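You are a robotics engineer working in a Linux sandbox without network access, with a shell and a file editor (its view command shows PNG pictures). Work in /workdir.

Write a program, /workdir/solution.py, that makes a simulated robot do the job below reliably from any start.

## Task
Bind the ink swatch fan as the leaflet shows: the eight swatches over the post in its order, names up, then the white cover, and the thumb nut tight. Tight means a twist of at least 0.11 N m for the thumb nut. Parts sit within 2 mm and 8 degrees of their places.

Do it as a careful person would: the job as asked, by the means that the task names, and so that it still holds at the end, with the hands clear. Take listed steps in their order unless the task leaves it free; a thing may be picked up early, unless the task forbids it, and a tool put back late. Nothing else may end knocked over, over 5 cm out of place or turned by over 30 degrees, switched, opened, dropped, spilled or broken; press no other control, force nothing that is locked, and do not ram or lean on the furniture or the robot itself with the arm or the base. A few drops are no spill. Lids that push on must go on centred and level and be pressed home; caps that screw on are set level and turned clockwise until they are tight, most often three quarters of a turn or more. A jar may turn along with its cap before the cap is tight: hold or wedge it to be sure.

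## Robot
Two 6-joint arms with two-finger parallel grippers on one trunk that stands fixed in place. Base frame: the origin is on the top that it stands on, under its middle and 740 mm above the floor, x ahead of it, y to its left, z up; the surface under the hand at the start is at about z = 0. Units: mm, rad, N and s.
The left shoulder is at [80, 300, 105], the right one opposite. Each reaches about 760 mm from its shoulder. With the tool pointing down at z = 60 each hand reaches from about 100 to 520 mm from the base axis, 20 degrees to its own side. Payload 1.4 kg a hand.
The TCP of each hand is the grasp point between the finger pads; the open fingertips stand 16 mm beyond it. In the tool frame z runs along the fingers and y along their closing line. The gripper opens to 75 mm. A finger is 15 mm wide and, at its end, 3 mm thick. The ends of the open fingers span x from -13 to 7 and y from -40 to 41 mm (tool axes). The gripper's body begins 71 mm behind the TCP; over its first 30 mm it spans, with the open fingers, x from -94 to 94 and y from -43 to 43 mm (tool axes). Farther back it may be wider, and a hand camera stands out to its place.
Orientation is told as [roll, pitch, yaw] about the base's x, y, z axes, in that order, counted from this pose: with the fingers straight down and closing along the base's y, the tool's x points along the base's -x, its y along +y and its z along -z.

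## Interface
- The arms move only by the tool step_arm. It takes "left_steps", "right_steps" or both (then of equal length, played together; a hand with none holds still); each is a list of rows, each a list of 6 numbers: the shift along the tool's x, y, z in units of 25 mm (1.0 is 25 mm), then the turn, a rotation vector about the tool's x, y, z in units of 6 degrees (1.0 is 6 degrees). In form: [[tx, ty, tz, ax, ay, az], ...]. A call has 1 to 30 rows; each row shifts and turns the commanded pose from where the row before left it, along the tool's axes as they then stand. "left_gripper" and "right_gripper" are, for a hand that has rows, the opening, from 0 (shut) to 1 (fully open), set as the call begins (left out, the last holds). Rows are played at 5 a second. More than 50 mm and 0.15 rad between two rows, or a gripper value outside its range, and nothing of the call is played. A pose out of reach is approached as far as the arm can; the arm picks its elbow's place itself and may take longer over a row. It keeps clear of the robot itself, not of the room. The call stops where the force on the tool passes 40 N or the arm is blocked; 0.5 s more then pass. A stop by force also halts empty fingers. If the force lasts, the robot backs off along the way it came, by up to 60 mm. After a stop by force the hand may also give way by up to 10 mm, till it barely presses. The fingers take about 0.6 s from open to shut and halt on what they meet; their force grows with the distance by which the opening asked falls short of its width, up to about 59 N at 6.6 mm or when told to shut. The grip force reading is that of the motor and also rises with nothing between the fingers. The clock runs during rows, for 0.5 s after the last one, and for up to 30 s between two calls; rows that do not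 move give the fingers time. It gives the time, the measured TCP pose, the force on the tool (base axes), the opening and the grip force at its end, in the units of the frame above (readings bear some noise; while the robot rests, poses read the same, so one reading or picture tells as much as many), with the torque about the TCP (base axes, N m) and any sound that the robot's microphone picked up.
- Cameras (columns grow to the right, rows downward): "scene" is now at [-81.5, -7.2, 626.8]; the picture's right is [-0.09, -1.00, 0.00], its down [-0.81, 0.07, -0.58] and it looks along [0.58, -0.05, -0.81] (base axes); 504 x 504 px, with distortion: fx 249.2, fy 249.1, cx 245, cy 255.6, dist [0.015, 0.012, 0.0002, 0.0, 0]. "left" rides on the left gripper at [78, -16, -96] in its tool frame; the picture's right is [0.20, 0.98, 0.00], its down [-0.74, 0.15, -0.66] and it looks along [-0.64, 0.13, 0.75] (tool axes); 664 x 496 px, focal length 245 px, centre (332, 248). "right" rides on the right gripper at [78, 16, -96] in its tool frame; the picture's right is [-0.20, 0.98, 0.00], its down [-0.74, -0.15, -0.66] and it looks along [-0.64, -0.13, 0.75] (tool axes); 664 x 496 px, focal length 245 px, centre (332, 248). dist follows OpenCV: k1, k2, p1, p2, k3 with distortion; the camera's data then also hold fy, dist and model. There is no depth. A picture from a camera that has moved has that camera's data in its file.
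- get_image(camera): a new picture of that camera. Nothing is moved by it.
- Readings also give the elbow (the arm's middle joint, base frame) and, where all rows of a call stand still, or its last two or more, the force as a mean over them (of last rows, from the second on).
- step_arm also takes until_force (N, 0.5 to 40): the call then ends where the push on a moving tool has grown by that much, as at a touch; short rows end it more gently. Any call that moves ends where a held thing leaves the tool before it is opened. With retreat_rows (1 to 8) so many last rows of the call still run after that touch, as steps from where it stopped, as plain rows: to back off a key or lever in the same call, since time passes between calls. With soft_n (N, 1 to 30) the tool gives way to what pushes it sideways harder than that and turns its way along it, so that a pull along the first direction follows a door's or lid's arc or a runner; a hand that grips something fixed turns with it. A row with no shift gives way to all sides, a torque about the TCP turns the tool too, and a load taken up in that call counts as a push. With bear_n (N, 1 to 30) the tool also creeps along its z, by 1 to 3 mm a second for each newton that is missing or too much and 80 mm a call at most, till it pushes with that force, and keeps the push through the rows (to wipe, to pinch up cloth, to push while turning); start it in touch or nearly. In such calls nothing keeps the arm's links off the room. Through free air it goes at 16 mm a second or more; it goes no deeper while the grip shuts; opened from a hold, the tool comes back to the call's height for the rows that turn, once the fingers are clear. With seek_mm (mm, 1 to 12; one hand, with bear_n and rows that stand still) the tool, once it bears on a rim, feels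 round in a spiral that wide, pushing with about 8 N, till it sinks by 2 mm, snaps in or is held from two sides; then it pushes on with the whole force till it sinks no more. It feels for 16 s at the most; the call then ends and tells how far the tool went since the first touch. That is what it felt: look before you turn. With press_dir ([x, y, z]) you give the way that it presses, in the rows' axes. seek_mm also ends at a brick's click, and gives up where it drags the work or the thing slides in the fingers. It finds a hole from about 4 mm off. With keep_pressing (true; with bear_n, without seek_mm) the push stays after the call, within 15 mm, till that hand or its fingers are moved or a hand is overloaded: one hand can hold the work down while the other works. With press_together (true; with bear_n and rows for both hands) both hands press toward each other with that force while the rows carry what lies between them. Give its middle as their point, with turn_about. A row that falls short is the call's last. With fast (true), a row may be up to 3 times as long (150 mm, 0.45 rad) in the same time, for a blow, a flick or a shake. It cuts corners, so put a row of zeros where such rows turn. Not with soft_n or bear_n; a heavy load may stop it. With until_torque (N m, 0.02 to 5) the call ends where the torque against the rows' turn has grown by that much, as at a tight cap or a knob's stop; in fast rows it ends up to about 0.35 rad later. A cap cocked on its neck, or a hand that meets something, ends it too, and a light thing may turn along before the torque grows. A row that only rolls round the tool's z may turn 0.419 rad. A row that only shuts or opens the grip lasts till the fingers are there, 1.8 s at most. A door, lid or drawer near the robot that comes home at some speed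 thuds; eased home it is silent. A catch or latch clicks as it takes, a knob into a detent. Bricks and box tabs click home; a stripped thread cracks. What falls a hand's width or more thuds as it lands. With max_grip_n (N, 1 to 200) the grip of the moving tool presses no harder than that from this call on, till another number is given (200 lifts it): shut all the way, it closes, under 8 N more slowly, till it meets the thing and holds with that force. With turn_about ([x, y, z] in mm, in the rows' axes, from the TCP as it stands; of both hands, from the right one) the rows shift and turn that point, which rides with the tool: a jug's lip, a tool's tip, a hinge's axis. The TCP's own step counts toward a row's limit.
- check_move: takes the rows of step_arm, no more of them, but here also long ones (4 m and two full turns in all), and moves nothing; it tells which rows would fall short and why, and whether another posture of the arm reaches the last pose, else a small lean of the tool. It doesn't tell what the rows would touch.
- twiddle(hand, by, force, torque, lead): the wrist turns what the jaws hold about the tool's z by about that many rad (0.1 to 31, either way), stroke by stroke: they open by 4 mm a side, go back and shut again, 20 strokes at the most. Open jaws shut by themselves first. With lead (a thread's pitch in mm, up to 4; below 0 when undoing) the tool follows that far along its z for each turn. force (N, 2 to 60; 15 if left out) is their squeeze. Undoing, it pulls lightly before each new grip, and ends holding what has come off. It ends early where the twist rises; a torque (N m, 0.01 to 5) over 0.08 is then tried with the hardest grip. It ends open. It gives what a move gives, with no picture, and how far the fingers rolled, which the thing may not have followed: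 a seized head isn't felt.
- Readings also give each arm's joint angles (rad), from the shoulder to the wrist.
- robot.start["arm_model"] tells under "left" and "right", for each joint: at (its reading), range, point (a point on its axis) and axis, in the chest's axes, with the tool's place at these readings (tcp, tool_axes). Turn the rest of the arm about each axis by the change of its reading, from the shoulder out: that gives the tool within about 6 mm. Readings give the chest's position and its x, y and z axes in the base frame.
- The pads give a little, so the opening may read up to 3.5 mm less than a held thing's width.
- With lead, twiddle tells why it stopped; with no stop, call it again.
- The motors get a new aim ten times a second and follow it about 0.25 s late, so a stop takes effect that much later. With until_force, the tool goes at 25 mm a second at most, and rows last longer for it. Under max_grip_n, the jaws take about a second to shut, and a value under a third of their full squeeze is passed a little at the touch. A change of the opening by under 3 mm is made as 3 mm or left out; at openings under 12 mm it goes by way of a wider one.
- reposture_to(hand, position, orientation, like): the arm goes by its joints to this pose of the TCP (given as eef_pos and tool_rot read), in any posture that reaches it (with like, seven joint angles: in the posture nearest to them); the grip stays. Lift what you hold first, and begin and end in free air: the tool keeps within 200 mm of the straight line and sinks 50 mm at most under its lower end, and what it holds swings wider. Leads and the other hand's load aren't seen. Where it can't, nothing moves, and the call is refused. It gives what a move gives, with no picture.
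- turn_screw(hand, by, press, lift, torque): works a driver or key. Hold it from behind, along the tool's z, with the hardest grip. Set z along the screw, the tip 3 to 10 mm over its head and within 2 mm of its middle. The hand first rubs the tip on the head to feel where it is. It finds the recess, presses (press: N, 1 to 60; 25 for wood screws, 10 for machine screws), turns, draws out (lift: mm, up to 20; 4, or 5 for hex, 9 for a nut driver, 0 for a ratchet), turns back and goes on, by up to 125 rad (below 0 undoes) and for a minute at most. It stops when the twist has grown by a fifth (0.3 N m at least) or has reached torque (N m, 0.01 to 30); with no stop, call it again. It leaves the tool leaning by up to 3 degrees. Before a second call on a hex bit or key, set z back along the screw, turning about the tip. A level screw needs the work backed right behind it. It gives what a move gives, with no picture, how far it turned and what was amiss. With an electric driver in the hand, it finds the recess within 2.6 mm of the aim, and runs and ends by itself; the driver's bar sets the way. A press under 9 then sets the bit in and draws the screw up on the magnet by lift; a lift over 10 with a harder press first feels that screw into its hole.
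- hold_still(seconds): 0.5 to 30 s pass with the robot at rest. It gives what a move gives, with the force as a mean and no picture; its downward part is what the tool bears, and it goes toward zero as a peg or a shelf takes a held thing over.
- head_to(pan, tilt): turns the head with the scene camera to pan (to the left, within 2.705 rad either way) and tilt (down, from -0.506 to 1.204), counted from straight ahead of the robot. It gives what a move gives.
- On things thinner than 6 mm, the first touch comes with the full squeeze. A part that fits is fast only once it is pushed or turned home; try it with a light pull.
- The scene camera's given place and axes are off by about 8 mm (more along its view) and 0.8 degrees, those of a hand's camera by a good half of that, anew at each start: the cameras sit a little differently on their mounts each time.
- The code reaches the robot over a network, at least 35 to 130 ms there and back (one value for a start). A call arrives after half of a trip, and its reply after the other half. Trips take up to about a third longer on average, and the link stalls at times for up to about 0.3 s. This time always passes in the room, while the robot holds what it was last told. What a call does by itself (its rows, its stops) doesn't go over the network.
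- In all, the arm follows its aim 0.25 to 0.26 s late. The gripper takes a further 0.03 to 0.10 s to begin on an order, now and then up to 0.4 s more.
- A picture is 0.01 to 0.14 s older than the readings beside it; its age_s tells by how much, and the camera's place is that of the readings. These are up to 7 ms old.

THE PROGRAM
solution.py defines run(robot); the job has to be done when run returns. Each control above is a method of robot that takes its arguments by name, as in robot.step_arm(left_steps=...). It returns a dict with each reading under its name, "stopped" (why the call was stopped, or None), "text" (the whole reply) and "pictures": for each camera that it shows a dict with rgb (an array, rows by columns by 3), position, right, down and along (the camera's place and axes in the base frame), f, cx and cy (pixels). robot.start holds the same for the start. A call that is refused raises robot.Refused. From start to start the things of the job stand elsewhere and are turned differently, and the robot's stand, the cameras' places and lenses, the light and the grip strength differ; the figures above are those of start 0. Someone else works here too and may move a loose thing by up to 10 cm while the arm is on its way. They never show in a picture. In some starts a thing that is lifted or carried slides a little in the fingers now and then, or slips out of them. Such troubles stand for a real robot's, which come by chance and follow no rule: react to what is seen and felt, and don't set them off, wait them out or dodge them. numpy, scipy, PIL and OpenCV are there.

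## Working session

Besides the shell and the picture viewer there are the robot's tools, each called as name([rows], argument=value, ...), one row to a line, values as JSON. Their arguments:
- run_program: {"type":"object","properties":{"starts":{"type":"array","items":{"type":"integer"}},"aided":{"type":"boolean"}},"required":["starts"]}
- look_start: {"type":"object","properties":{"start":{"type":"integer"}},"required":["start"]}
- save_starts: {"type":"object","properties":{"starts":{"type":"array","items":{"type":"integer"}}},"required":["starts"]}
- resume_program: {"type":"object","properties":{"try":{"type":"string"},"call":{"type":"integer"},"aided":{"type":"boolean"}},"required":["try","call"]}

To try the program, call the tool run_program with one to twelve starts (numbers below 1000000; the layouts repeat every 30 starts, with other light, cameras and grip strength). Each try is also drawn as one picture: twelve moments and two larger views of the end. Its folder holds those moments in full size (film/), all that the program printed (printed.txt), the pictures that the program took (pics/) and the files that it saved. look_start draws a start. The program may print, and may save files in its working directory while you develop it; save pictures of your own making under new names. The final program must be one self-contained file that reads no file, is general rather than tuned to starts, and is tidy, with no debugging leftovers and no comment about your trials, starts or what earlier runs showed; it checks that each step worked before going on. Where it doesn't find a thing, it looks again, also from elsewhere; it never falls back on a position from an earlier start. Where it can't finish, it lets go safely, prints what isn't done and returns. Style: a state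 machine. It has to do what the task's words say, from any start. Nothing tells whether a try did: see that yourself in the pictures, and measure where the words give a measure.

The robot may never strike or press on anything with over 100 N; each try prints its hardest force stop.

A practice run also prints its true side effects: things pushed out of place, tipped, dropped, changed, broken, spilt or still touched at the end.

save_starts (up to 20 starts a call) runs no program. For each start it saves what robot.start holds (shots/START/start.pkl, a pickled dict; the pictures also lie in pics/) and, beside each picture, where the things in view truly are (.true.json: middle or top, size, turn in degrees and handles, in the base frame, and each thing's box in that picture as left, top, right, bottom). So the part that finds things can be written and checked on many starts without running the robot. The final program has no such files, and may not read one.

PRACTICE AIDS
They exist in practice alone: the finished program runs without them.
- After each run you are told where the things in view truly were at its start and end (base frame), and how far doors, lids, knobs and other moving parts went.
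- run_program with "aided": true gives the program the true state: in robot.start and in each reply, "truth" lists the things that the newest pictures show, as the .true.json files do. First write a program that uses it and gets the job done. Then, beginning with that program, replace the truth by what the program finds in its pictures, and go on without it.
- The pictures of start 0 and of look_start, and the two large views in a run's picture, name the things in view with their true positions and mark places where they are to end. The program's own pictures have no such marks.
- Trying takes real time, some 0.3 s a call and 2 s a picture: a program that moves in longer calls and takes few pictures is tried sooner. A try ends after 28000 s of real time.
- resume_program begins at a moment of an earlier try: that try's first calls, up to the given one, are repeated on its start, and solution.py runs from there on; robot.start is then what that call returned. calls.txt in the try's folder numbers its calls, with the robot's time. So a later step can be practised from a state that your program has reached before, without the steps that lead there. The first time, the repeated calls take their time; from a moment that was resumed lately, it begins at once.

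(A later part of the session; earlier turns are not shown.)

```bash
cd /workdir && ls && wc -l src/*.py dev/shim.py && cat src/a_geometry.py
```

```text
__pycache__
dev
pics
runs
shots
solution.py
src
start0
view
  266 src/a_geometry.py
  391 src/b_vision.py
  278 src/c_arm.py
  325 src/d_table.py
  212 src/e_plan.py
  388 src/f_job.py
   68 dev/shim.py
 1928 total
"""Bind the ink swatch fan: eight swatches over the post, the white cover, the thumb nut.

The scene camera maps the board. The hand cameras fit the outlines of the known parts, which
gives the places of the parts and teaches each arm how far its motor readings are off. The left
hand threads every part; a part that it cannot take the right way round is first laid out anew.
Units are mm, rad and N.
"""
import collections
import copy
import functools
import itertools

import cv2
import numpy as np
from scipy.spatial.transform import Rotation

# The leaflet's order, from the back cover up.
ORDER = ("red", "orange", "yellow", "green", "blue", "purple", "brown", "grey", "cover")

# A plate's frame has its origin in the middle of its top face and its x towards the hole.
PLATE_LENGTH, PLATE_WIDTH, CORNER_RADIUS = 120.0, 38.0, 6.0
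HOLE_AT, HOLE_RADIUS = 45.0, 3.4
BOARD_LENGTH, BOARD_WIDTH, BOARD_TOP = 620.0, 280.0, 10.0
REST_TOP = 19.2          # of the jig's corner blocks, and of the bars on which the plates wait
BACK_TOP = 19.5          # of the back cover in its jig
BAR_SIZE = np.array([24.0, 8.0])
BARS = np.array([(x, side * y) for side, xs in ((1, (-125, 125, 195, 265)), (-1, (-195, -125, 125, 195, 265)))
                 for x in xs for y in (38.0, 98.0)])        # their middles, counted from the jig
POST_TOP, PIN_TOP = 48.0, 45.0
PIN_AT = (-35.0, 22.5)
NUT_RADIUS, NUT_HEIGHT, NUT_HEAD, NUT_BORE = 11.4, 13.0, 10.0, 3.0
LEAFLET_GAP, LEAFLET_LEAN, LEAFLET_HEIGHT = 12.0, np.radians(26), 270.0

# Colours against the board's: log brightness, log red/green, log green/blue.
COLOURS = {
    "red": (-0.94, 1.31, -0.46), "orange": (-0.56, 0.52, 0.76), "yellow": (-0.6, 0.13, 1.58),
    "green": (-0.72, -0.89, 0.20), "blue": (-0.84, -0.48, -0.66), "purple": (-0.5, 0.46, -0.8),
    "brown": (-0.89, 0.31, 0.18), "grey": (-0.04, -0.06, -0.10), "cover": (0.22, -0.05, -0.09),
    "back": (-1.28, -0.03, -0.12), "nut": (-0.7, 0.18, 0.61), "blocks": (-0.12, 0.10, 0.22),
    "bars": (-0.12, 0.10, 0.22), "board": (0.0, 0.0, 0.0),
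}
PALE = ("grey", "cover")

# The gripper in the tool frame.
FULL_OPENING = 75.0
TIP = np.array([0.0, 0.0, 16.0])        # between the fingers' ends
FINGER_RIM = np.array([(6.4, 43.4, 0), (6.9, 40.1, 16), (7, 37.5, 16), (-4.2, 37.5, 16),
                       (-13.5, 37.5, 6)])   # an open finger's outline, as its camera sees it
LEFT_CAMERA_AT = np.array([78.4, -16.3, -96.6])     # the right one is its mirror image
LEFT_CAMERA_AXES = np.array([(0.2029, 0.9792, 0), (-0.7383, 0.1531, -0.6569), (-0.6432, 0.1332, 0.754)]).T
TOOL_DOWN = np.diag([-1.0, 1.0, -1.0])
UP = np.array([0.0, 0.0, 1.0])


# ---------------------------------------------------------------- poses

def turn(rotvec):
    return Rotation.from_rotvec(rotvec).as_matrix()


def pose(position=(0, 0, 0), rotation=None):
    result = np.eye(4)
    result[:3, 3] = position
    if rotation is not None:
        result[:3, :3] = rotation
    return result


def flat_pose(x, y, z, yaw):
    return pose((x, y, z), turn(yaw * UP))


def inverse(frame):
    return pose(-frame[:3, :3].T @ frame[:3, 3], frame[:3, :3].T)


def carry(frame, points):
    """Points given in a frame, in that frame's parent."""
    return np.asarray(points, float) @ frame[:3, :3].T + frame[:3, 3]


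def nudge(frame, twist):
    """The frame shifted by twist[:3] and turned about its origin by twist[3:]."""
    return pose(frame[:3, 3] + twist[:3], turn(twist[3:]) @ frame[:3, :3])


def shifted(frame, shift):
    return pose(frame[:3, 3] + shift, frame[:3, :3])


def twist_between(start, end):
    spin = Rotation.from_matrix(end[:3, :3] @ start[:3, :3].T).as_rotvec()
    return np.r_[end[:3, 3] - start[:3, 3], spin]


def yaw_of(frame):
    return np.arctan2(frame[1, 0], frame[0, 0])


def tilt_of(frame):
    return np.arccos(np.clip(frame[2, 2], -1, 1))


def wrap(angle):
    return (angle + np.pi) % (2 * np.pi) - np.pi


def square_up(matrix):
    u, _, vt = np.linalg.svd(matrix)
    return u @ vt


def spread(x, y, z, roll, pitch, yaw):
    """Covariance of a twist from standard deviations in mm and degrees."""
    return np.diag(np.r_[x, y, z, np.radians([roll, pitch, yaw])] ** 2)


def in_axes(frame, doubt):
    """A covariance given in a frame's axes, in the axes of that frame's parent."""
    spin = np.kron(np.eye(2), frame[:3, :3])
    return spin @ doubt @ spin.T


def grid(xs, ys, z):
    x, y = np.meshgrid(xs, ys, indexing="ij")
    return np.stack([x, y, np.full(x.shape, float(z))], -1)


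# ---------------------------------------------------------------- shapes

def line_edge(start, end, normal, step):
    count = int(np.hypot(*np.subtract(end, start)) / step) + 1
    return np.linspace(start, end, count), np.tile(normal, (count, 1))


def box_edges(length, width, corner, step):
    a, b = length / 2, width / 2
    return [edge for s in (1, -1) for edge in (
        line_edge((corner - a, s * b), (a - corner, s * b), (0, s), step),
        line_edge((s * a, corner - b), (s * a, b - corner), (s, 0), step * 0.7))]


def round_edge(centre_x, radius, outward, count):
    angles = np.arange(count) * 2 * np.pi / count
    normals = np.c_[np.cos(angles), np.sin(angles)]
    return normals * radius + (centre_x, 0), normals * outward


class Shape:
    """The edges of a thing's top face, with the side that drops below them."""

    def __init__(self, edges, side, size=None, bore=None):
        rim_count = sum(len(points) for points, _ in edges)
        edges = edges + ([bore] if bore else [])
        self.points, self.normals = (
            np.pad(np.vstack([edge[i] for edge in edges]).astype(float), ((0, 0), (0, 1)))
            for i in (0, 1))
        self.rim = np.arange(len(self.points)) < rim_count
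        self.ends = self.rim & (np.abs(self.normals[:, 0]) > 0.7)
        self.side = side
        self.size = size


def thickness(name):
    return 3.0 if name in ("cover", "back") else 2.0


def grip_width(name):
    return 2 * NUT_RADIUS if name == "nut" else PLATE_WIDTH


def plate_shape(name):
    bore = None if name == "back" else round_edge(HOLE_AT, HOLE_RADIUS, -1, 14)
    return Shape(box_edges(PLATE_LENGTH, PLATE_WIDTH, CORNER_RADIUS + 0.5, 3.0), thickness(name),
                 (PLATE_LENGTH, PLATE_WIDTH, thickness(name)), bore)


def block_edges():
    """Outer edges of the jig's four L-shaped corner blocks."""
    return [edge for a in (1, -1) for b in (1, -1) for edge in (
        line_edge((a * 65.3, b * 6.5), (a * 65.3, b * 23), (a, 0), 1.2),
        line_edge((a * 47.5, b * 24.3), (a * 64, b * 24.3), (0, b), 1.2),
        line_edge((a * 61.5, b * 5.0), (a * 64.2, b * 5.0), (0, -b), 1.2))]


SHAPES = {name: plate_shape(name) for name in ORDER + ("back",)}
SHAPES["blocks"] = Shape(block_edges(), 0.0)
SHAPES["bars"] = Shape([(points + middle, normals) for middle in BARS
                        for points, normals in box_edges(*BAR_SIZE, 1.5, 3.4)], 0.0)
SHAPES["board"] = Shape(box_edges(BOARD_LENGTH, BOARD_WIDTH, 3.0, 7.0), BOARD_TOP)
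SHAPES["nut"] = Shape([round_edge(0, NUT_RADIUS, 1, 48)], NUT_HEAD,
                      (2 * NUT_RADIUS, 2 * NUT_RADIUS, NUT_HEIGHT), round_edge(0, NUT_BORE, -1, 14))


class Thing:
    """A shape at a pose, with the covariance of that pose."""

    def __init__(self, name, frame, doubt, hole_clue=0.0):
        self.name, self.frame, self.doubt = name, frame, doubt
        self.hole_clue = hole_clue      # how clearly the hole has been seen at the +x end
        self.shape = SHAPES[name]

    @property
    def position(self):
        return self.frame[:3, 3]

    @property
    def hole_known(self):
        return self.name == "nut" or self.hole_clue > 0.3

    @property
    def known(self):
        """Whether a hand camera has seen it where it lies, and which end has the hole."""
        return self.hole_known and self.doubt is not ROUGHLY

    @property
    def leans(self):
        return self.doubt is LEANING

    def at(self, frame, doubt=None):
        """A copy at another pose."""
        return Thing(self.name, frame, self.doubt if doubt is None else doubt, self.hole_clue)

    def resembles(self, other):
        """Whether it lies about as the other does."""
        return self.leans == other.leans and np.abs(self.corners() - other.corners()).max() < 10

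    def corners(self):
        length, width, height = self.shape.size
        return carry(self.frame, [(x * length / 2, y * width / 2, z)
                                  for x in (-1, 1) for y in (-1, 1) for z in (0, -height)])

    def covers(self, points, margin):
        """Which points lie over or under the thing, or within the margin of it."""
        local = carry(inverse(self.frame), points)
        half = np.array(self.shape.size[:2]) / 2 + margin
        return (np.abs(local[..., :2]) < half).all(-1)

    def hides(self, eye, points, margin):
        """Which points the thing hides from the eye."""
        length, width, height = self.shape.size
        low = np.array([-length / 2 - margin, -width / 2 - margin, -height])
        high = np.array([length / 2 + margin, width / 2 + margin, 0.0])
        local = inverse(self.frame)
        origin = carry(local, eye)
        rays = carry(local, points) - origin + 1e-9
        a, b = (low - origin) / rays, (high - origin) / rays
        enter, leave = np.minimum(a, b).max(-1), np.maximum(a, b).min(-1)
        return (enter < leave) & (enter < 1 - 1e-3) & (leave > 0)


def lying(shift, yaw):
    """Doubt about a thing that lies flat at a known height."""
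    return spread(shift, shift, 0.05, 0.03, 0.03, yaw)


def floating(shift, angle):
    return spread(shift, shift, shift, angle, angle, angle)


FIXED = lying(0.02, 0.01)
CLOSELY = spread(0.8, 0.8, 0.2, 0.1, 0.1, 0.6)      # a part seen to lie level
ABOUT = spread(2, 2, 1, 0.5, 0.5, 1.5)
ROUGHLY = spread(6, 6, 6, 2, 2, 4)                  # a part that no hand camera has seen where it lies
LEANING = floating(2, 20)       # an upright stand-in for a leaning nut, with its x along the lean
HALF_TURN = flat_pose(0, 0, 0, np.pi)
```

```bash
cd /workdir && cat src/b_vision.py
```

```text
# ---------------------------------------------------------------- pictures

PALM_ROW = 330      # below this row a hand camera sees its own gripper


def colour_features(rgb, board):
    logs = np.log((rgb + 12.0) / (board + 12.0))
    return np.stack([logs.mean(-1), logs[..., 0] - logs[..., 1], logs[..., 1] - logs[..., 2]], -1)


def mismatch(features, name):
    """How far colour features are from a part's, in light or in shade: a squared distance."""
    brightness, *hue = COLOURS[name]
    hue_spread = 0.2 if name == "back" else 0.05 + 0.2 * np.hypot(*hue)
    light_spread = 0.6 if name == "nut" else 0.35
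    return (((features[..., 0] - brightness) / light_spread) ** 2
            + ((features[..., 1:] - hue) ** 2).sum(-1) / hue_spread ** 2)


def likeness(features, name):
    return np.exp(-0.5 * mismatch(features, name)).astype(np.float32)


def lit_colour(colours):
    brightness = colours.sum(1)
    return np.median(colours[brightness >= np.percentile(brightness, 30)], 0)


def camera_frame(picture):
    axes = np.c_[picture["right"], picture["down"], picture["along"]]
    return pose(picture["position"], square_up(axes))


class View:
    """A picture with its camera, which rides at `mount` on the pose `carrier`."""

    def __init__(self, picture, carrier=None, mount=None):
        self.rgb = picture["rgb"].astype(np.float32)
        self.focal = np.array([picture["f"], picture.get("fy", picture["f"])])
        self.centre = np.array([picture["cx"], picture["cy"]]) - 0.5
        self.distortion = picture.get("dist")
        self.carrier = camera_frame(picture) if carrier is None else carrier
        self.mount = np.eye(4) if mount is None else mount
        self.clear = np.ones(self.rgb.shape[:2], np.float32)
        self.seen = set()       # what has been recognised in it
        self.board_colour = np.percentile(self.rgb[:len(self.rgb) // 2], 70, axis=(0, 1))

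    @property
    def camera(self):
        return self.carrier @ self.mount

    @property
    def eye(self):
        return self.camera[:3, 3]

    def pixels(self, local):
        """Pixels of points in the camera's frame; those behind it land far outside."""
        depth = local[..., 2:]
        xy = np.where(depth > 5, local[..., :2] / np.maximum(depth, 5), 9.0)
        if self.distortion is not None:
            k1, k2, p1, p2, k3 = self.distortion
            x, y = xy[..., :1], xy[..., 1:]
            r2 = x * x + y * y
            xy = xy * (1 + k1 * r2 + k2 * r2 ** 2 + k3 * r2 ** 3) + np.concatenate(
                [2 * p1 * x * y + p2 * (r2 + 2 * x * x), p1 * (r2 + 2 * y * y) + 2 * p2 * x * y], -1)
        return xy * self.focal + self.centre

    def project(self, points):
        return self.pixels(carry(inverse(self.camera), points))

    def project_nudged(self, points, twists):
        """Pixels of the points for each of many twists of the carrier."""
        pivot = self.carrier[:3, 3]
        return self.project((points - pivot - twists[:, None, :3]) @ turn(twists[:, 3:]) + pivot)

    def sample(self, pixels, image=None):
        image = self.rgb if image is None else image
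        flat = np.clip(pixels, -1e4, 1e4).astype(np.float32).reshape(-1, pixels.shape[-2], 2)
        values = cv2.remap(image, flat[..., 0], flat[..., 1], cv2.INTER_LINEAR, borderValue=0)
        return values.reshape(pixels.shape[:-1] + image.shape[2:])

    def sees(self, points):
        return self.sample(self.project(points), self.clear) > 0.99

    def features(self, points):
        return colour_features(self.sample(self.project(points)), self.board_colour)

    def mask_gripper(self, opening):
        hulls = [[(x, s * (opening / 2 + y), z) for z, xs, ys in (
            (16, (-4, 7), (0, 3)), (-62, (-70, 12), (0, 23))) for x in xs for y in ys]
            for s in (1, -1)]
        for hull in hulls:
            pixels = self.pixels(carry(inverse(self.mount), hull))
            cv2.fillConvexPoly(self.clear, cv2.convexHull(pixels.round().astype(np.int32)), 0.0)
        self.clear[PALM_ROW:] = 0
        self.clear = cv2.erode(self.clear, np.ones((7, 7), np.uint8))

    def with_fingers(self):
        """A copy in which only the gripper's body is masked."""
        other = copy.copy(self)
        other.clear = np.ones_like(self.clear)
        other.clear[PALM_ROW:] = 0
        return other

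    def balance(self, board, things):
        """Take the board's colour from where it lies bare."""
        points = carry(board.frame, grid(np.arange(-296, 297, 8.0), np.arange(-128, 129, 8.0), 0))
        points = points.reshape(-1, 3)
        bare = self.sees(points)
        for thing in things:
            if thing.shape.size:
                bare &= ~thing.covers(points, 10) & ~thing.hides(self.eye, points, 6)
        if bare.sum() > 20:
            colours = self.sample(self.project(points[bare]))
            self.board_colour = lit_colour(colours)
            unclipped = colours[colours.max(1) < 250]
            if self.board_colour.max() >= 250 and len(unclipped) > 20:
                hue = lit_colour(unclipped)
                self.board_colour = hue * (self.board_colour / hue).max()


# ---------------------------------------------------------------- fitting outlines

class Match:
    """How well an outline fits a picture, from its points that are in view and that lie on an edge."""

    def __init__(self, shape, in_view=(), hits=()):
        in_view, hits = np.array(in_view, int), np.array(hits, int)
        self.hits, self.count = len(hits), len(in_view)
        self.shows_bore = (~shape.rim[hits]).sum() >= 10
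        # The ends count on their own, as only they fix an outline lengthwise.
        self.agreement = min(self.hits / max(self.count, 40),
                             0.1 + shape.ends[hits].sum() / max(shape.ends[in_view].sum(), 10))


def hidden(view, points, owner, occluders, margin):
    """Which points of a thing are hidden by other things."""
    result = np.zeros(points.shape[:-1], bool)
    for other in occluders:
        if other.name != owner.name and other.shape.size:
            result |= other.hides(view.eye, points, margin)
    return result


def find_edges(view, thing, reach, occluders):
    """Look along the normals of a thing's outline for the edges in the picture.

    Returns the outline's indices, the pixels found, the normals in the picture, which of them
    were in view and which showed an edge.
    """
    shape, frame = thing.shape, thing.frame
    points, normals = carry(frame, shape.points), shape.normals @ frame[:3, :3].T
    index = np.flatnonzero(view.sees(points) & view.sees(points + 2 * normals)
                           & ~hidden(view, points, thing, occluders, 1.5)
                           & (shape.rim | thing.hole_known))
    if not len(index):
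        return index, np.zeros((0, 2)), np.zeros((0, 2)), np.zeros(0, bool)
    points, normals = points[index], normals[index]
    top = view.project(points)
    along = view.project(points + 0.2 * np.cross(frame[:3, 2], normals)) - top
    along /= np.linalg.norm(along, axis=1, keepdims=True) + 1e-9
    across = along[:, ::-1] * (1, -1)
    across *= np.sign(((view.project(points + 0.2 * normals) - top) * across).sum(1))[:, None]
    side = ((view.project(points - shape.side * frame[:3, 2]) - top) * across).sum(1)
    side = np.where(shape.rim[index], np.maximum(side, 0), 0)
    steps = np.arange(-reach - 1.5, reach + 1.6, 0.5)

    def profile(offset):
        line = top[:, None] + (steps + offset[:, None])[..., None] * across[:, None]
        return sum(view.sample(line + k * along[:, None]) for k in (-0.8, 0, 0.8)) / 3

    def slope(colours):
        return np.sqrt(np.linalg.norm(colours[:, 4:-1] - colours[:, 1:-4], axis=2))

    upper = profile(np.zeros(len(top)))
    strength = (slope(upper) + slope(profile(side))) / 2
    offsets = (steps[4:-1] + steps[1:-4]) / 2
    inside = likeness(colour_features(upper[:, :-5], view.board_colour), thing.name)
    inside = cv2.dilate(inside, np.array([[1, 1, 1, 0, 0]], np.uint8))
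    score = strength * (0.4 + inside) * np.exp(-0.25 * (offsets / reach) ** 2)
    rows, best = np.arange(len(top)), np.clip(score.argmax(1), 1, len(offsets) - 2)
    for _ in range(2):
        climb = np.stack([strength[rows, best + k] for k in (-1, 0, 1)]).argmax(0) - 1
        best = np.clip(best + climb, 1, len(offsets) - 2)
    a, b, c = (strength[rows, best + k] for k in (-1, 0, 1))
    offset = offsets[best] + 0.5 * np.clip(0.5 * (a - c) / np.minimum(a - 2 * b + c, -1e-6), -1, 1)
    found = (b > 2.6) & (b >= a) & (b >= c)
    return index, top + offset[:, None] * across, across, found


def edge_terms(view, thing, edges):
    """Residuals in pixels, the outline's points, and each residual's slope by its point."""
    index, pixels, across, found = edges
    points = carry(thing.frame, thing.shape.points[index[found]])
    local = carry(inverse(view.camera), points)
    normal = across[found]
    residuals = ((view.pixels(local) - pixels[found]) * normal).sum(1)
    slope = np.c_[normal, -(normal * local[:, :2]).sum(1) / local[:, 2]]
    return residuals, points, slope * (view.focal[0] / local[:, 2:]) @ view.camera[:3, :3].T


def fit_outlines(view, doubt, things, reach, occluders=(), expected=None):
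    """Move the camera and the things, each within its doubt, till the outlines match.

    The camera's doubt is about the carrier pose `expected`, or else about its present one.
    Returns its remaining doubt and, by name, each thing's Match.
    """
    size = 6 * (len(things) + 1)
    prior = np.zeros((size, size))
    for k, covariance in enumerate([doubt] + [thing.doubt for thing in things]):
        prior[6 * k:6 * k + 6, 6 * k:6 * k + 6] = np.linalg.inv(covariance)
    origins = [view.carrier if expected is None else expected] + [thing.frame for thing in things]
    state = np.r_[twist_between(origins[0], view.carrier), np.zeros(size - 6)]
    for span in [r for r in (12, 8, 5, 3) if r <= reach] + [2, 1.5]:
        edges = [find_edges(view, thing, span, occluders) for thing in things]
        for scale in (span / 2, span / 3, span / 4):
            normal, gradient, matches = prior.copy(), prior @ state, {}
            for k, (thing, found) in enumerate(zip(things, edges), 1):
                residuals, points, slope = edge_terms(view, thing, found)
                jacobian = np.c_[-slope, -np.cross(points - view.carrier[:3, 3], slope),
                                 slope, np.cross(points - thing.position, slope)]
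                weights = 2.0 / (1 + (residuals / scale) ** 2) ** 1.5
                columns = np.r_[0:6, 6 * k:6 * k + 6]
                normal[np.ix_(columns, columns)] += jacobian.T @ (jacobian * weights[:, None])
                gradient[columns] += jacobian.T @ (weights * residuals)
                matches[thing.name] = Match(thing.shape, found[0], found[0][found[3]][np.abs(residuals) < 0.7])
            state -= np.linalg.solve(normal, gradient)
            view.carrier = nudge(origins[0], state[:6])
            for k, thing in enumerate(things, 1):
                thing.frame = nudge(origins[k], state[6 * k:6 * k + 6])
    return np.linalg.inv(normal)[:6, :6], matches


def random_search(score, doubt, blurs):
    """The twist with the best score within a doubt, sought in ever sharper pictures."""
    random = np.random.default_rng(0)
    mean, covariance, stiffness = np.zeros(6), 1.5 * doubt, np.linalg.inv(doubt)
    for blur in blurs:
        twists = mean + random.standard_normal((700, 6)) @ np.linalg.cholesky(covariance).T
        scores = score(twists, blur) - 0.3 * ((twists @ stiffness) * twists).sum(1)
        elite = twists[np.argsort(-scores)[:35]]
        mean, covariance = elite.mean(0), 1.5 * np.cov(elite.T) + 0.0002 * doubt
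    return mean


def match_colours(view, things, doubt, move_camera, occluders=()):
    """Move the camera, or else the one thing, so that outlines enclose their colours."""
    features = colour_features(view.rgb, view.board_colour)
    probes = []
    for thing in things:
        rim = np.flatnonzero(thing.shape.rim)[::3]
        points, normals = thing.shape.points[rim], thing.shape.normals[rim]
        points = carry(thing.frame, np.r_[points - 3 * normals, points + 4 * normals])
        weights = np.repeat([1.0, -0.8], len(rim)) * ~hidden(view, points, thing, occluders, 2)
        probes.append((points, weights, likeness(features, thing.name) * view.clear))

    def pixels(points, twists):
        if move_camera:
            return view.project_nudged(points, twists)
        pivot = things[0].position
        return view.project((points - pivot) @ turn(-twists[:, 3:]) + pivot + twists[:, None, :3])

    def score(twists, blur):
        return sum(view.sample(pixels(points, twists), cv2.GaussianBlur(image, (0, 0), blur)) @ weights
                   for points, weights, image in probes)

    twist = random_search(score, doubt, (7, 5, 4, 3, 2, 1.5, 1))
    if move_camera:
        view.carrier = nudge(view.carrier, twist)
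    else:
        things[0].frame = nudge(things[0].frame, twist)


def measure_mount(picture, mount):
    """A hand camera's twist about the fingertips from its nominal mount, with the hand wide open."""
    view = View(picture, pose(TIP), pose(-TIP) @ mount)
    points, normals = [], []
    for side in (1, -1):
        rim = FINGER_RIM * (1, side, 1)
        for start, end in zip(rim, rim[1:]):
            count = int(np.linalg.norm(end - start) / 0.7)
            points.append(start + (np.arange(count)[:, None] + 0.5) / count * (end - start))
            normal = side * (view.project(end) - view.project(start))[::-1] * (-1, 1)
            normals.append(np.tile(normal / np.linalg.norm(normal), (count, 1)))
    points, normals = np.vstack(points), np.vstack(normals)
    brightness = view.rgb.max(2)
    finger_level = np.percentile(brightness[255:300, 190:470], 25)

    def score(twists, blur):
        pixels, step = view.project_nudged(points, twists), max(blur, 1.0)
        soft = cv2.GaussianBlur(view.rgb, (0, 0), blur)
        inner, outer = (view.sample(pixels + s * step * normals, soft) for s in (-1, 1))
        level = view.sample(pixels - (step + 1) * normals, brightness) / finger_level
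        contrast = np.sqrt(np.linalg.norm(outer - inner, axis=2)) * (outer.max(2) > inner.max(2))
        return (contrast / (1 + (level / 2.5) ** 4)).sum(1) / 3

    return random_search(score, floating(5, 0.4), (4, 3, 2.5, 2, 1.5, 1, 0.7, 0.5, 0.5))


def visible(view, points, thing, occluders):
    return view.sees(points) & ~hidden(view, points, thing, occluders, 1)


def colour_share(view, thing, occluders=()):
    """The share of a thing's top face whose colour fits the thing better than it fits others."""
    rim = thing.shape.rim
    points = carry(thing.frame, thing.shape.points[rim] - 4 * thing.shape.normals[rim])
    features = view.features(points)[visible(view, points, thing, occluders)]
    if len(features) < 12:
        return 0.0
    alike = PALE + ("board",) if thing.name in PALE else (thing.name,)
    rivals = [mismatch(features, name) for name in ORDER + ("board",) if name not in alike]
    return (np.min([mismatch(features, name) for name in alike], 0) < np.min(rivals, 0)).mean()


def brass_patch(view, middle):
    """The middle of a nut-sized yellow patch near a point, as far from the eye as that; or None."""
    sight = (middle - view.eye) / np.linalg.norm(middle - view.eye)
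    across = np.cross(sight, UP) / np.linalg.norm(sight[:2])
    square = grid(*[np.arange(-18.0, 19)] * 2, 0)[..., :2]
    disc = square[np.linalg.norm(square, axis=2) < 18] @ np.array([across, np.cross(sight, across)])
    for _ in range(5):
        points = middle + disc
        yellowness = view.features(points)[:, 2] * view.sees(points)
        ground, peak = np.percentile(yellowness, (50, 90))
        patch = points[yellowness >= (ground + peak) / 2]
        middle = patch.mean(0)
    log('brass', round(peak - ground, 2), len(patch), middle)
    return middle if peak - ground > 0.25 and 180 < len(patch) < 480 else None


def shows_print(view, plate, occluders=()):
    """Whether a plate shows lettering along its middle; None if the picture doesn't tell."""
    points = carry(plate.frame, grid(np.arange(-24, 25, 1.0), np.arange(-4, 5, 1.0), 0))
    seen = visible(view, points.reshape(-1, 3), plate, occluders).reshape(points.shape[:2])
    seen = seen[4:] & seen[:-4]
    if seen.mean() < 0.5:
        return None
    brightness = view.features(points)[..., 0]
    contrast = np.percentile(np.abs(brightness[4:] + brightness[:-4] - 2 * brightness[2:-2])[seen], 80)
    return None if 0.15 < contrast < 0.25 else bool(contrast > 0.2)


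def hole_evidence(view, plate, occluders):
    """Above 0 if the plate's +x end shows a clean hole or its other end shows none."""
    rings = np.pad([round_edge(0, radius, 1, 24)[0] for radius in (1.7, 5.5, 8)], ((0, 0), (0, 0), (0, 1)))
    shifts = np.arange(-12, 13, 1.5)

    def evidence(x):
        points = carry(plate.frame, rings.reshape(-1, 3) + np.outer(x + shifts, (1, 0, 0))[:, None])
        seen = visible(view, points, plate, occluders).all(1)
        features = view.features(points)
        contrast = np.linalg.norm(features - np.median(features[:, 24:], 1, keepdims=True), axis=2)
        clean = np.percentile(contrast[:, :24], 25, 1) - 1.5 * np.percentile(contrast[:, 24:], 90, 1)
        best = clean[seen].max(initial=0)
        return best if best > 0.15 else -0.2 * seen.all()

    return evidence(HOLE_AT) - evidence(-HOLE_AT)


# ---------------------------------------------------------------- searching a plane

CELL = 2.0


def search_plane(view, name, points, taken=()):
    """The best place for a part on a level grid of points: (score from 0 to 1, pose).

    The places of the things taken count only where the part's colour lies on top of them.
    """
    features = view.features(points)
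    image = likeness(features, name) * view.sees(points)
    for thing in taken:
        image *= ~thing.covers(points, 2) | (mismatch(features, thing.name) > mismatch(features, name) + 6)
    span = np.arange(-72, 73, CELL)
    u, v = np.meshgrid(span, span, indexing="ij")
    best = (-1.0, None)
    for yaw in [0.0] if name == "nut" else np.radians(np.arange(0, 180, 5)):
        if name == "nut":
            outside = np.hypot(u, v) - NUT_RADIUS
        else:
            along, across = u * np.cos(yaw) + v * np.sin(yaw), v * np.cos(yaw) - u * np.sin(yaw)
            outside = np.maximum(np.abs(along) - PLATE_LENGTH / 2, np.abs(across) - PLATE_WIDTH / 2)
        inner, ring = (outside < -1) & (outside > -10), (outside > 3) & (outside < 10)
        kernel = (inner / inner.sum() - ring / ring.sum()).astype(np.float32)
        scores = cv2.filter2D(image, -1, kernel, borderType=cv2.BORDER_REPLICATE)
        i, j = np.unravel_index(scores.argmax(), scores.shape)
        if scores[i, j] > best[0]:
            best = float(scores[i, j]), flat_pose(*points[i, j], yaw)
    return best
```

```bash
cd /workdir && cat src/c_arm.py
```

```text
# ---------------------------------------------------------------- the arms

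JOINTS = [0, 1, 3, 4, 5, 6]     # the places of the six real joints in the robot's lists
JOINT_FRICTION = np.array([6, 12, 12, 9, 7, 10]) * 1e-3   # how far a joint trails its command
MAX_LAG = 0.025                                           # how far it sags besides
NEAR_FOOT = np.array([(0, 0, 0), LEFT_CAMERA_AT * (1, 0, 1)])   # the TCP and the camera ...
FOOT_ROOM = np.array([145, 88])                                 # ... keep this far from the arm's foot


class Interrupted(Exception):
    """A step didn't go as meant."""


class Kinematics:
    """One arm's joint geometry, as the motors read it."""

    def __init__(self, model, chest):
        self.rest = np.array(model["at"])[JOINTS]
        self.limits = np.array(model["range"])[JOINTS]
        self.points = np.array(model["point"])[JOINTS] + chest
        self.axes = np.array(model["axis"])[JOINTS]
        self.axes /= np.linalg.norm(self.axes, axis=1, keepdims=True)
        self.tool = pose(np.array(model["tcp"]) + chest, square_up(np.array(model["tool_axes"]).T))
        roll_point, roll_axis = self.points[5], self.axes[5]
        wrist = roll_point + roll_axis * ((self.points[4] - roll_point) @ roll_axis)
        self.wrist = carry(inverse(self.tool), wrist)
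        outward = np.cross(self.axes[1], UP)
        plane = [(p - self.points[0]) @ outward + 1j * p[2] for p in (*self.points[1:4], wrist)]
        self.shoulder, self.links = plane[0], np.diff(plane)
        tool_z = self.tool[:3, 2]
        self.signs = np.sign([self.axes[0] @ UP, -1, -1, -1,
                              np.cross(self.axes[4], tool_z) @ self.axes[1], roll_axis @ tool_z])
        self.rest_angles = self.angles(self.tool)[0]

    def forward(self, joints):
        """The tool's pose, and each joint's axis and a point on it."""
        frame, points, axes = np.eye(4), [], []
        for point, axis, angle in zip(self.points, self.axes, joints - self.rest):
            points.append(carry(frame, point))
            axes.append(frame[:3, :3] @ axis)
            spin = turn(axis * angle)
            frame = frame @ pose(point - spin @ point, spin)
        return frame @ self.tool, np.array(points), np.array(axes)

    def angles(self, tool):
        """Geometric angles of the six joints for a pose, and the elbow's bend."""
        wrist = carry(tool, self.wrist)
        radial = wrist[:2] - self.points[0, :2]
        heading = np.arctan2(radial[1], radial[0])
        x_axis, _, z_axis = tool[:3, :3].T @ turn(heading * UP)
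        hand = np.angle(z_axis[0] + 1j * z_axis[2])
        upper, fore, last = np.abs(self.links)
        span = np.hypot(*radial) + 1j * wrist[2] - last * np.exp(1j * hand) - self.shoulder
        bend = np.arccos(np.clip((abs(span) ** 2 - upper ** 2 - fore ** 2) / (2 * upper * fore), -1, 1))
        lift = np.angle(span) + np.arctan2(fore * np.sin(bend), upper + fore * np.cos(bend))
        swing_axis = np.array([np.sin(hand), 0, -np.cos(hand)])
        roll = np.arctan2(np.cross(swing_axis, x_axis) @ z_axis, swing_axis @ x_axis)
        return np.array([heading, lift, -bend, hand - lift + bend, np.arcsin(z_axis[1]), roll]), bend

    def solve(self, tool):
        """Joint angles for a pose, and their margin to a limit, the stretched arm or its own foot."""
        angles, bend = self.angles(tool)
        joints = self.rest + self.signs * wrap(angles - self.rest_angles)
        radii = np.linalg.norm((carry(tool, NEAR_FOOT) - self.points[0])[:, :2], axis=1)
        margins = np.r_[joints - self.limits[:, 0], self.limits[:, 1] - joints, (bend - 0.3) / 2,
                        (radii - FOOT_ROOM) / 150]
        return joints, margins.min()


class ReadingError:
    """Kalman filter for the twist from the tool's read pose to its true pose.

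    The twist is a sum of effects that follow the posture, plus a rest that fades as the arm
    moves on, plus the joints' play.
    """

    REST = spread(2.5, 2.5, 2.0, 0.5, 0.5, 0.5)
    PLAY = spread(0.7, 0.7, 0.4, 0.08, 0.08, 0.12)

    def __init__(self, kinematics, joints):
        self.kinematics, self.joints = kinematics, joints
        count = self.effects(joints).shape[1]
        self.state = np.zeros(count)
        self.covariance = np.eye(count)
        self.covariance[-6:, -6:] = self.REST

    def effects(self, joints):
        tool, points, axes = self.kinematics.forward(joints)
        tcp, outward = tool[:3, 3], np.cross(axes[1], UP)
        stretch = ((tcp - points[0]) @ outward - 330) / 120
        usual = np.array([-44 * outward - 239 * UP, -44 * outward - 199 * UP, -44 * outward])
        arms = np.array([*(tcp - points[3:] - usual), *np.zeros((8, 3)), *(tcp - points)])
        turns = np.radians([3.5 * axes[3], 2 * axes[4], 2.5 * axes[5], axes[1], axes[4], UP,
                            0.7 * outward, 0.7 * stretch * axes[1], *(0.5 * tool[:3, :3].T),
                            *(0.8 * axes)])
        shifts = np.array([*(7 * np.eye(3)), *(2 * tool[:3, :3].T), 4 * outward, 4 * axes[1],
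                           3 * stretch * outward, 2 * stretch * UP])
        return np.block([[np.cross(turns, arms), turns], [shifts, 0 * shifts], [np.eye(6)]]).T

    def memory(self, joints):
        fade = np.ones(len(self.state))
        fade[-6:] = np.exp(-np.linalg.norm((joints - self.joints) * [2, 1, 1, 1, 1, 0.6]) / 1.2)
        return fade

    def twist(self, joints):
        return self.effects(joints) @ (self.state * self.memory(joints))

    def advance(self, joints):
        """Go on to a new posture; gives the doubt about the twist there."""
        fade = self.memory(joints)
        self.joints, self.state = joints, self.state * fade
        self.covariance *= np.outer(fade, fade)
        self.covariance[-6:, -6:] += (1 - fade[-1] ** 2) * self.REST + 0.5 * self.PLAY
        effects = self.effects(joints)
        return effects @ self.covariance @ effects.T + 0.2 * self.PLAY

    def learn(self, twist, doubt, surprise, remaining):
        """Take in a measured twist; an unforeseen part of it goes to the rest that fades."""
        self.covariance[-6:, -6:] += surprise
        gain = self.covariance @ self.effects(self.joints).T @ np.linalg.inv(doubt + surprise)
        self.state += gain @ (twist - self.twist(self.joints))
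        self.covariance -= gain @ (doubt + surprise - remaining) @ gain.T


class Arm:
    """One arm with its camera. Poses given to it and by it are true poses of the tool."""

    def __init__(self, robot, side):
        self.robot, self.side = robot, side
        self.take(robot.start)
        self.kinematics = Kinematics(robot.start["arm_model"][side],
                                     np.array(robot.start["chest position"]))
        self.command = self.read_pose
        self.lag = np.zeros(6)      # of the joints behind their command, friction aside
        self.error = ReadingError(self.kinematics, self.joints)
        self.outside = 1 if side == "left" else -1
        mirror = np.array([1, self.outside, 1])
        self.nominal_mount = pose(LEFT_CAMERA_AT * mirror, square_up(
            LEFT_CAMERA_AXES * mirror[:, None] * (self.outside, 1, 1)))
        self.mount_twists = [measure_mount(robot.start["pictures"][side], self.nominal_mount)]
        self.held = None            # a Thing in the tool frame

    def reading(self, name):
        return self.reply[f"{self.side}_{name}"]

    def take(self, reply):
        self.reply = reply
        spin = Rotation.from_euler("xyz", self.reading("tool_rot")).as_matrix()
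        self.read_pose = pose(self.reading("eef_pos"), spin @ TOOL_DOWN)

    @property
    def joints(self):
        return self.kinematics.solve(self.read_pose)[0]

    @property
    def tool(self):
        return nudge(self.read_pose, self.error.twist(self.joints))

    @property
    def opening(self):
        return self.reading("width")

    @property
    def loads(self):
        """What the hand holds, in the base frame: one thing or none."""
        return [self.held.at(self.tool @ self.held.frame)] if self.held else []

    @property
    def mount(self):
        return nudge(pose(TIP), np.median(self.mount_twists, 0)) @ pose(-TIP) @ self.nominal_mount

    @property
    def camera(self):
        return self.tool @ self.mount

    def holds(self):
        """Whether the fingers press on something as wide as the part that they have taken."""
        return (self.held is not None and abs(self.opening - grip_width(self.held.name)) < 3
                and self.reading("grasp_force") > 5)

    def solve(self, tool):
        """Joint angles that bring the tool to a pose, and their margin."""
        joints, margin = self.kinematics.solve(tool)
        for _ in range(2):
            joints, margin = self.kinematics.solve(nudge(tool, -self.error.twist(joints)))
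        return joints, margin

    def pointing(self, position, pitch=0.0, roll=0.0):
        """The tool's pose at a position, pointing down and outwards from this arm's base."""
        heading = np.arctan2(*(position[:2] - self.kinematics.points[0, :2])[::-1])
        return pose(position, turn(heading * UP) @ turn((0, pitch, 0)) @ turn(roll * UP) @ TOOL_DOWN)

    def posture(self, joints):
        return self.kinematics.forward(joints)[0]

    def play(self, frames, opening=None, **options):
        """Command the read poses, one for each row."""
        rows = []
        for frame in frames:
            step = inverse(self.command) @ frame
            spin = Rotation.from_matrix(step[:3, :3]).as_rotvec(degrees=True)
            rows.append(np.r_[step[:3, 3] / 25, spin / 6].tolist())
            self.command = frame
        if opening is not None:
            options[f"{self.side}_gripper"] = opening / FULL_OPENING
        for first in range(0, len(rows), 30):
            self.take(self.robot.step_arm(**{f"{self.side}_steps": rows[first:first + 30]}, **options))
            if self.reply["stopped"]:
                self.command = self.read_pose
                raise Interrupted(self.reply["stopped"])

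    def path(self, start, end, step, spin):
        """Poses on the straight line between two postures, turned as the joints would turn them."""
        first, last = self.posture(start), self.posture(end)
        count = 1 + int(max(np.linalg.norm(last[:3, 3] - first[:3, 3]) / step,
                            np.linalg.norm((end - start)[[0, 4, 5]]) / spin,
                            np.linalg.norm(twist_between(first, last)[3:]) / spin))
        return [pose(first[:3, 3] + share * (last[:3, 3] - first[:3, 3]),
                     self.posture(start + share * (end - start))[:3, :3])
                for share in np.arange(1, count + 1) / count]

    def friction(self, tool):
        """How far the joints trail their command while the tool sinks."""
        low, high = (self.kinematics.solve(shifted(tool, dz * UP))[0] for dz in (-5, 5))
        return JOINT_FRICTION * np.r_[1, np.sign(low - high)[1:4], 1, 1]

    def route(self, targets, step, spin=0.1):
        joints, frames = self.kinematics.solve(self.command)[0], []
        for target in targets:
            frames += self.path(joints, target, step, spin)
            joints = target
        return frames

    def move(self, *tools, step=25.0, **options):
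        """Go through the poses in straight lines."""
        self.play(self.route([self.solve(tool)[0] + self.lag for tool in tools], step), **options)

    def arrive(self, *tools, step=25.0, **options):
        """Go through the poses, and reach the last with every joint coming from the same side.

        So the joints' friction and play are the same each time, and their lag can be learned.
        """
        friction = self.friction(tools[-1])
        targets = [self.solve(tool)[0] + self.lag for tool in tools]
        last_rows = [self.posture(targets[-1] + share * friction) for share in (-2.5, -0.5, 0.4, 0.8, 1, 1)]
        targets[-1] = targets[-1] - 2.5 * friction
        self.play(self.route(targets, step) + last_rows, **options)
        commanded = self.kinematics.solve(self.command)[0]
        change = np.clip(commanded - self.joints - friction - self.lag, -MAX_LAG, MAX_LAG)
        lag = self.lag + change * (0.9 if len(tools) > 1 else 0.45)
        self.lag = np.clip(lag, -MAX_LAG, MAX_LAG)
        # What the joints can't account for is a drift of the commanded pose as it is counted here.
        self.command = nudge(self.command, twist_between(self.posture(commanded),
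                                                         self.posture(commanded + self.lag - lag)))

    def sink(self, tool, step=4.0, **options):
        """Go on downwards to a pose after arriving over it."""
        frames = self.route([self.solve(tool)[0] + self.lag + self.friction(tool)], step)
        self.play(frames + frames[-1:], **options)

    def follow(self, tools, **options):
        """Go along closely spaced poses, leading each joint by its friction."""
        targets = np.array([self.solve(tool)[0] for tool in tools])
        lead = 0.7 * JOINT_FRICTION * np.tanh(np.gradient(targets, axis=0) / 0.002)
        self.play(self.route(targets + self.lag + lead, 25.0, 0.14), **options)

    def grip(self, opening, rows=3, **options):
        self.play([self.command] * rows, opening, **options)

    def view(self):
        """A new picture, from where the camera is thought to be."""
        picture = self.robot.get_image(camera=self.side)["pictures"][self.side]
        if len(self.mount_twists) < 3 and self.opening > FULL_OPENING - 0.5:
            self.mount_twists.append(measure_mount(picture, self.nominal_mount))
        view = View(picture, self.tool, self.mount)
        view.mask_gripper(self.opening)
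        return view
```

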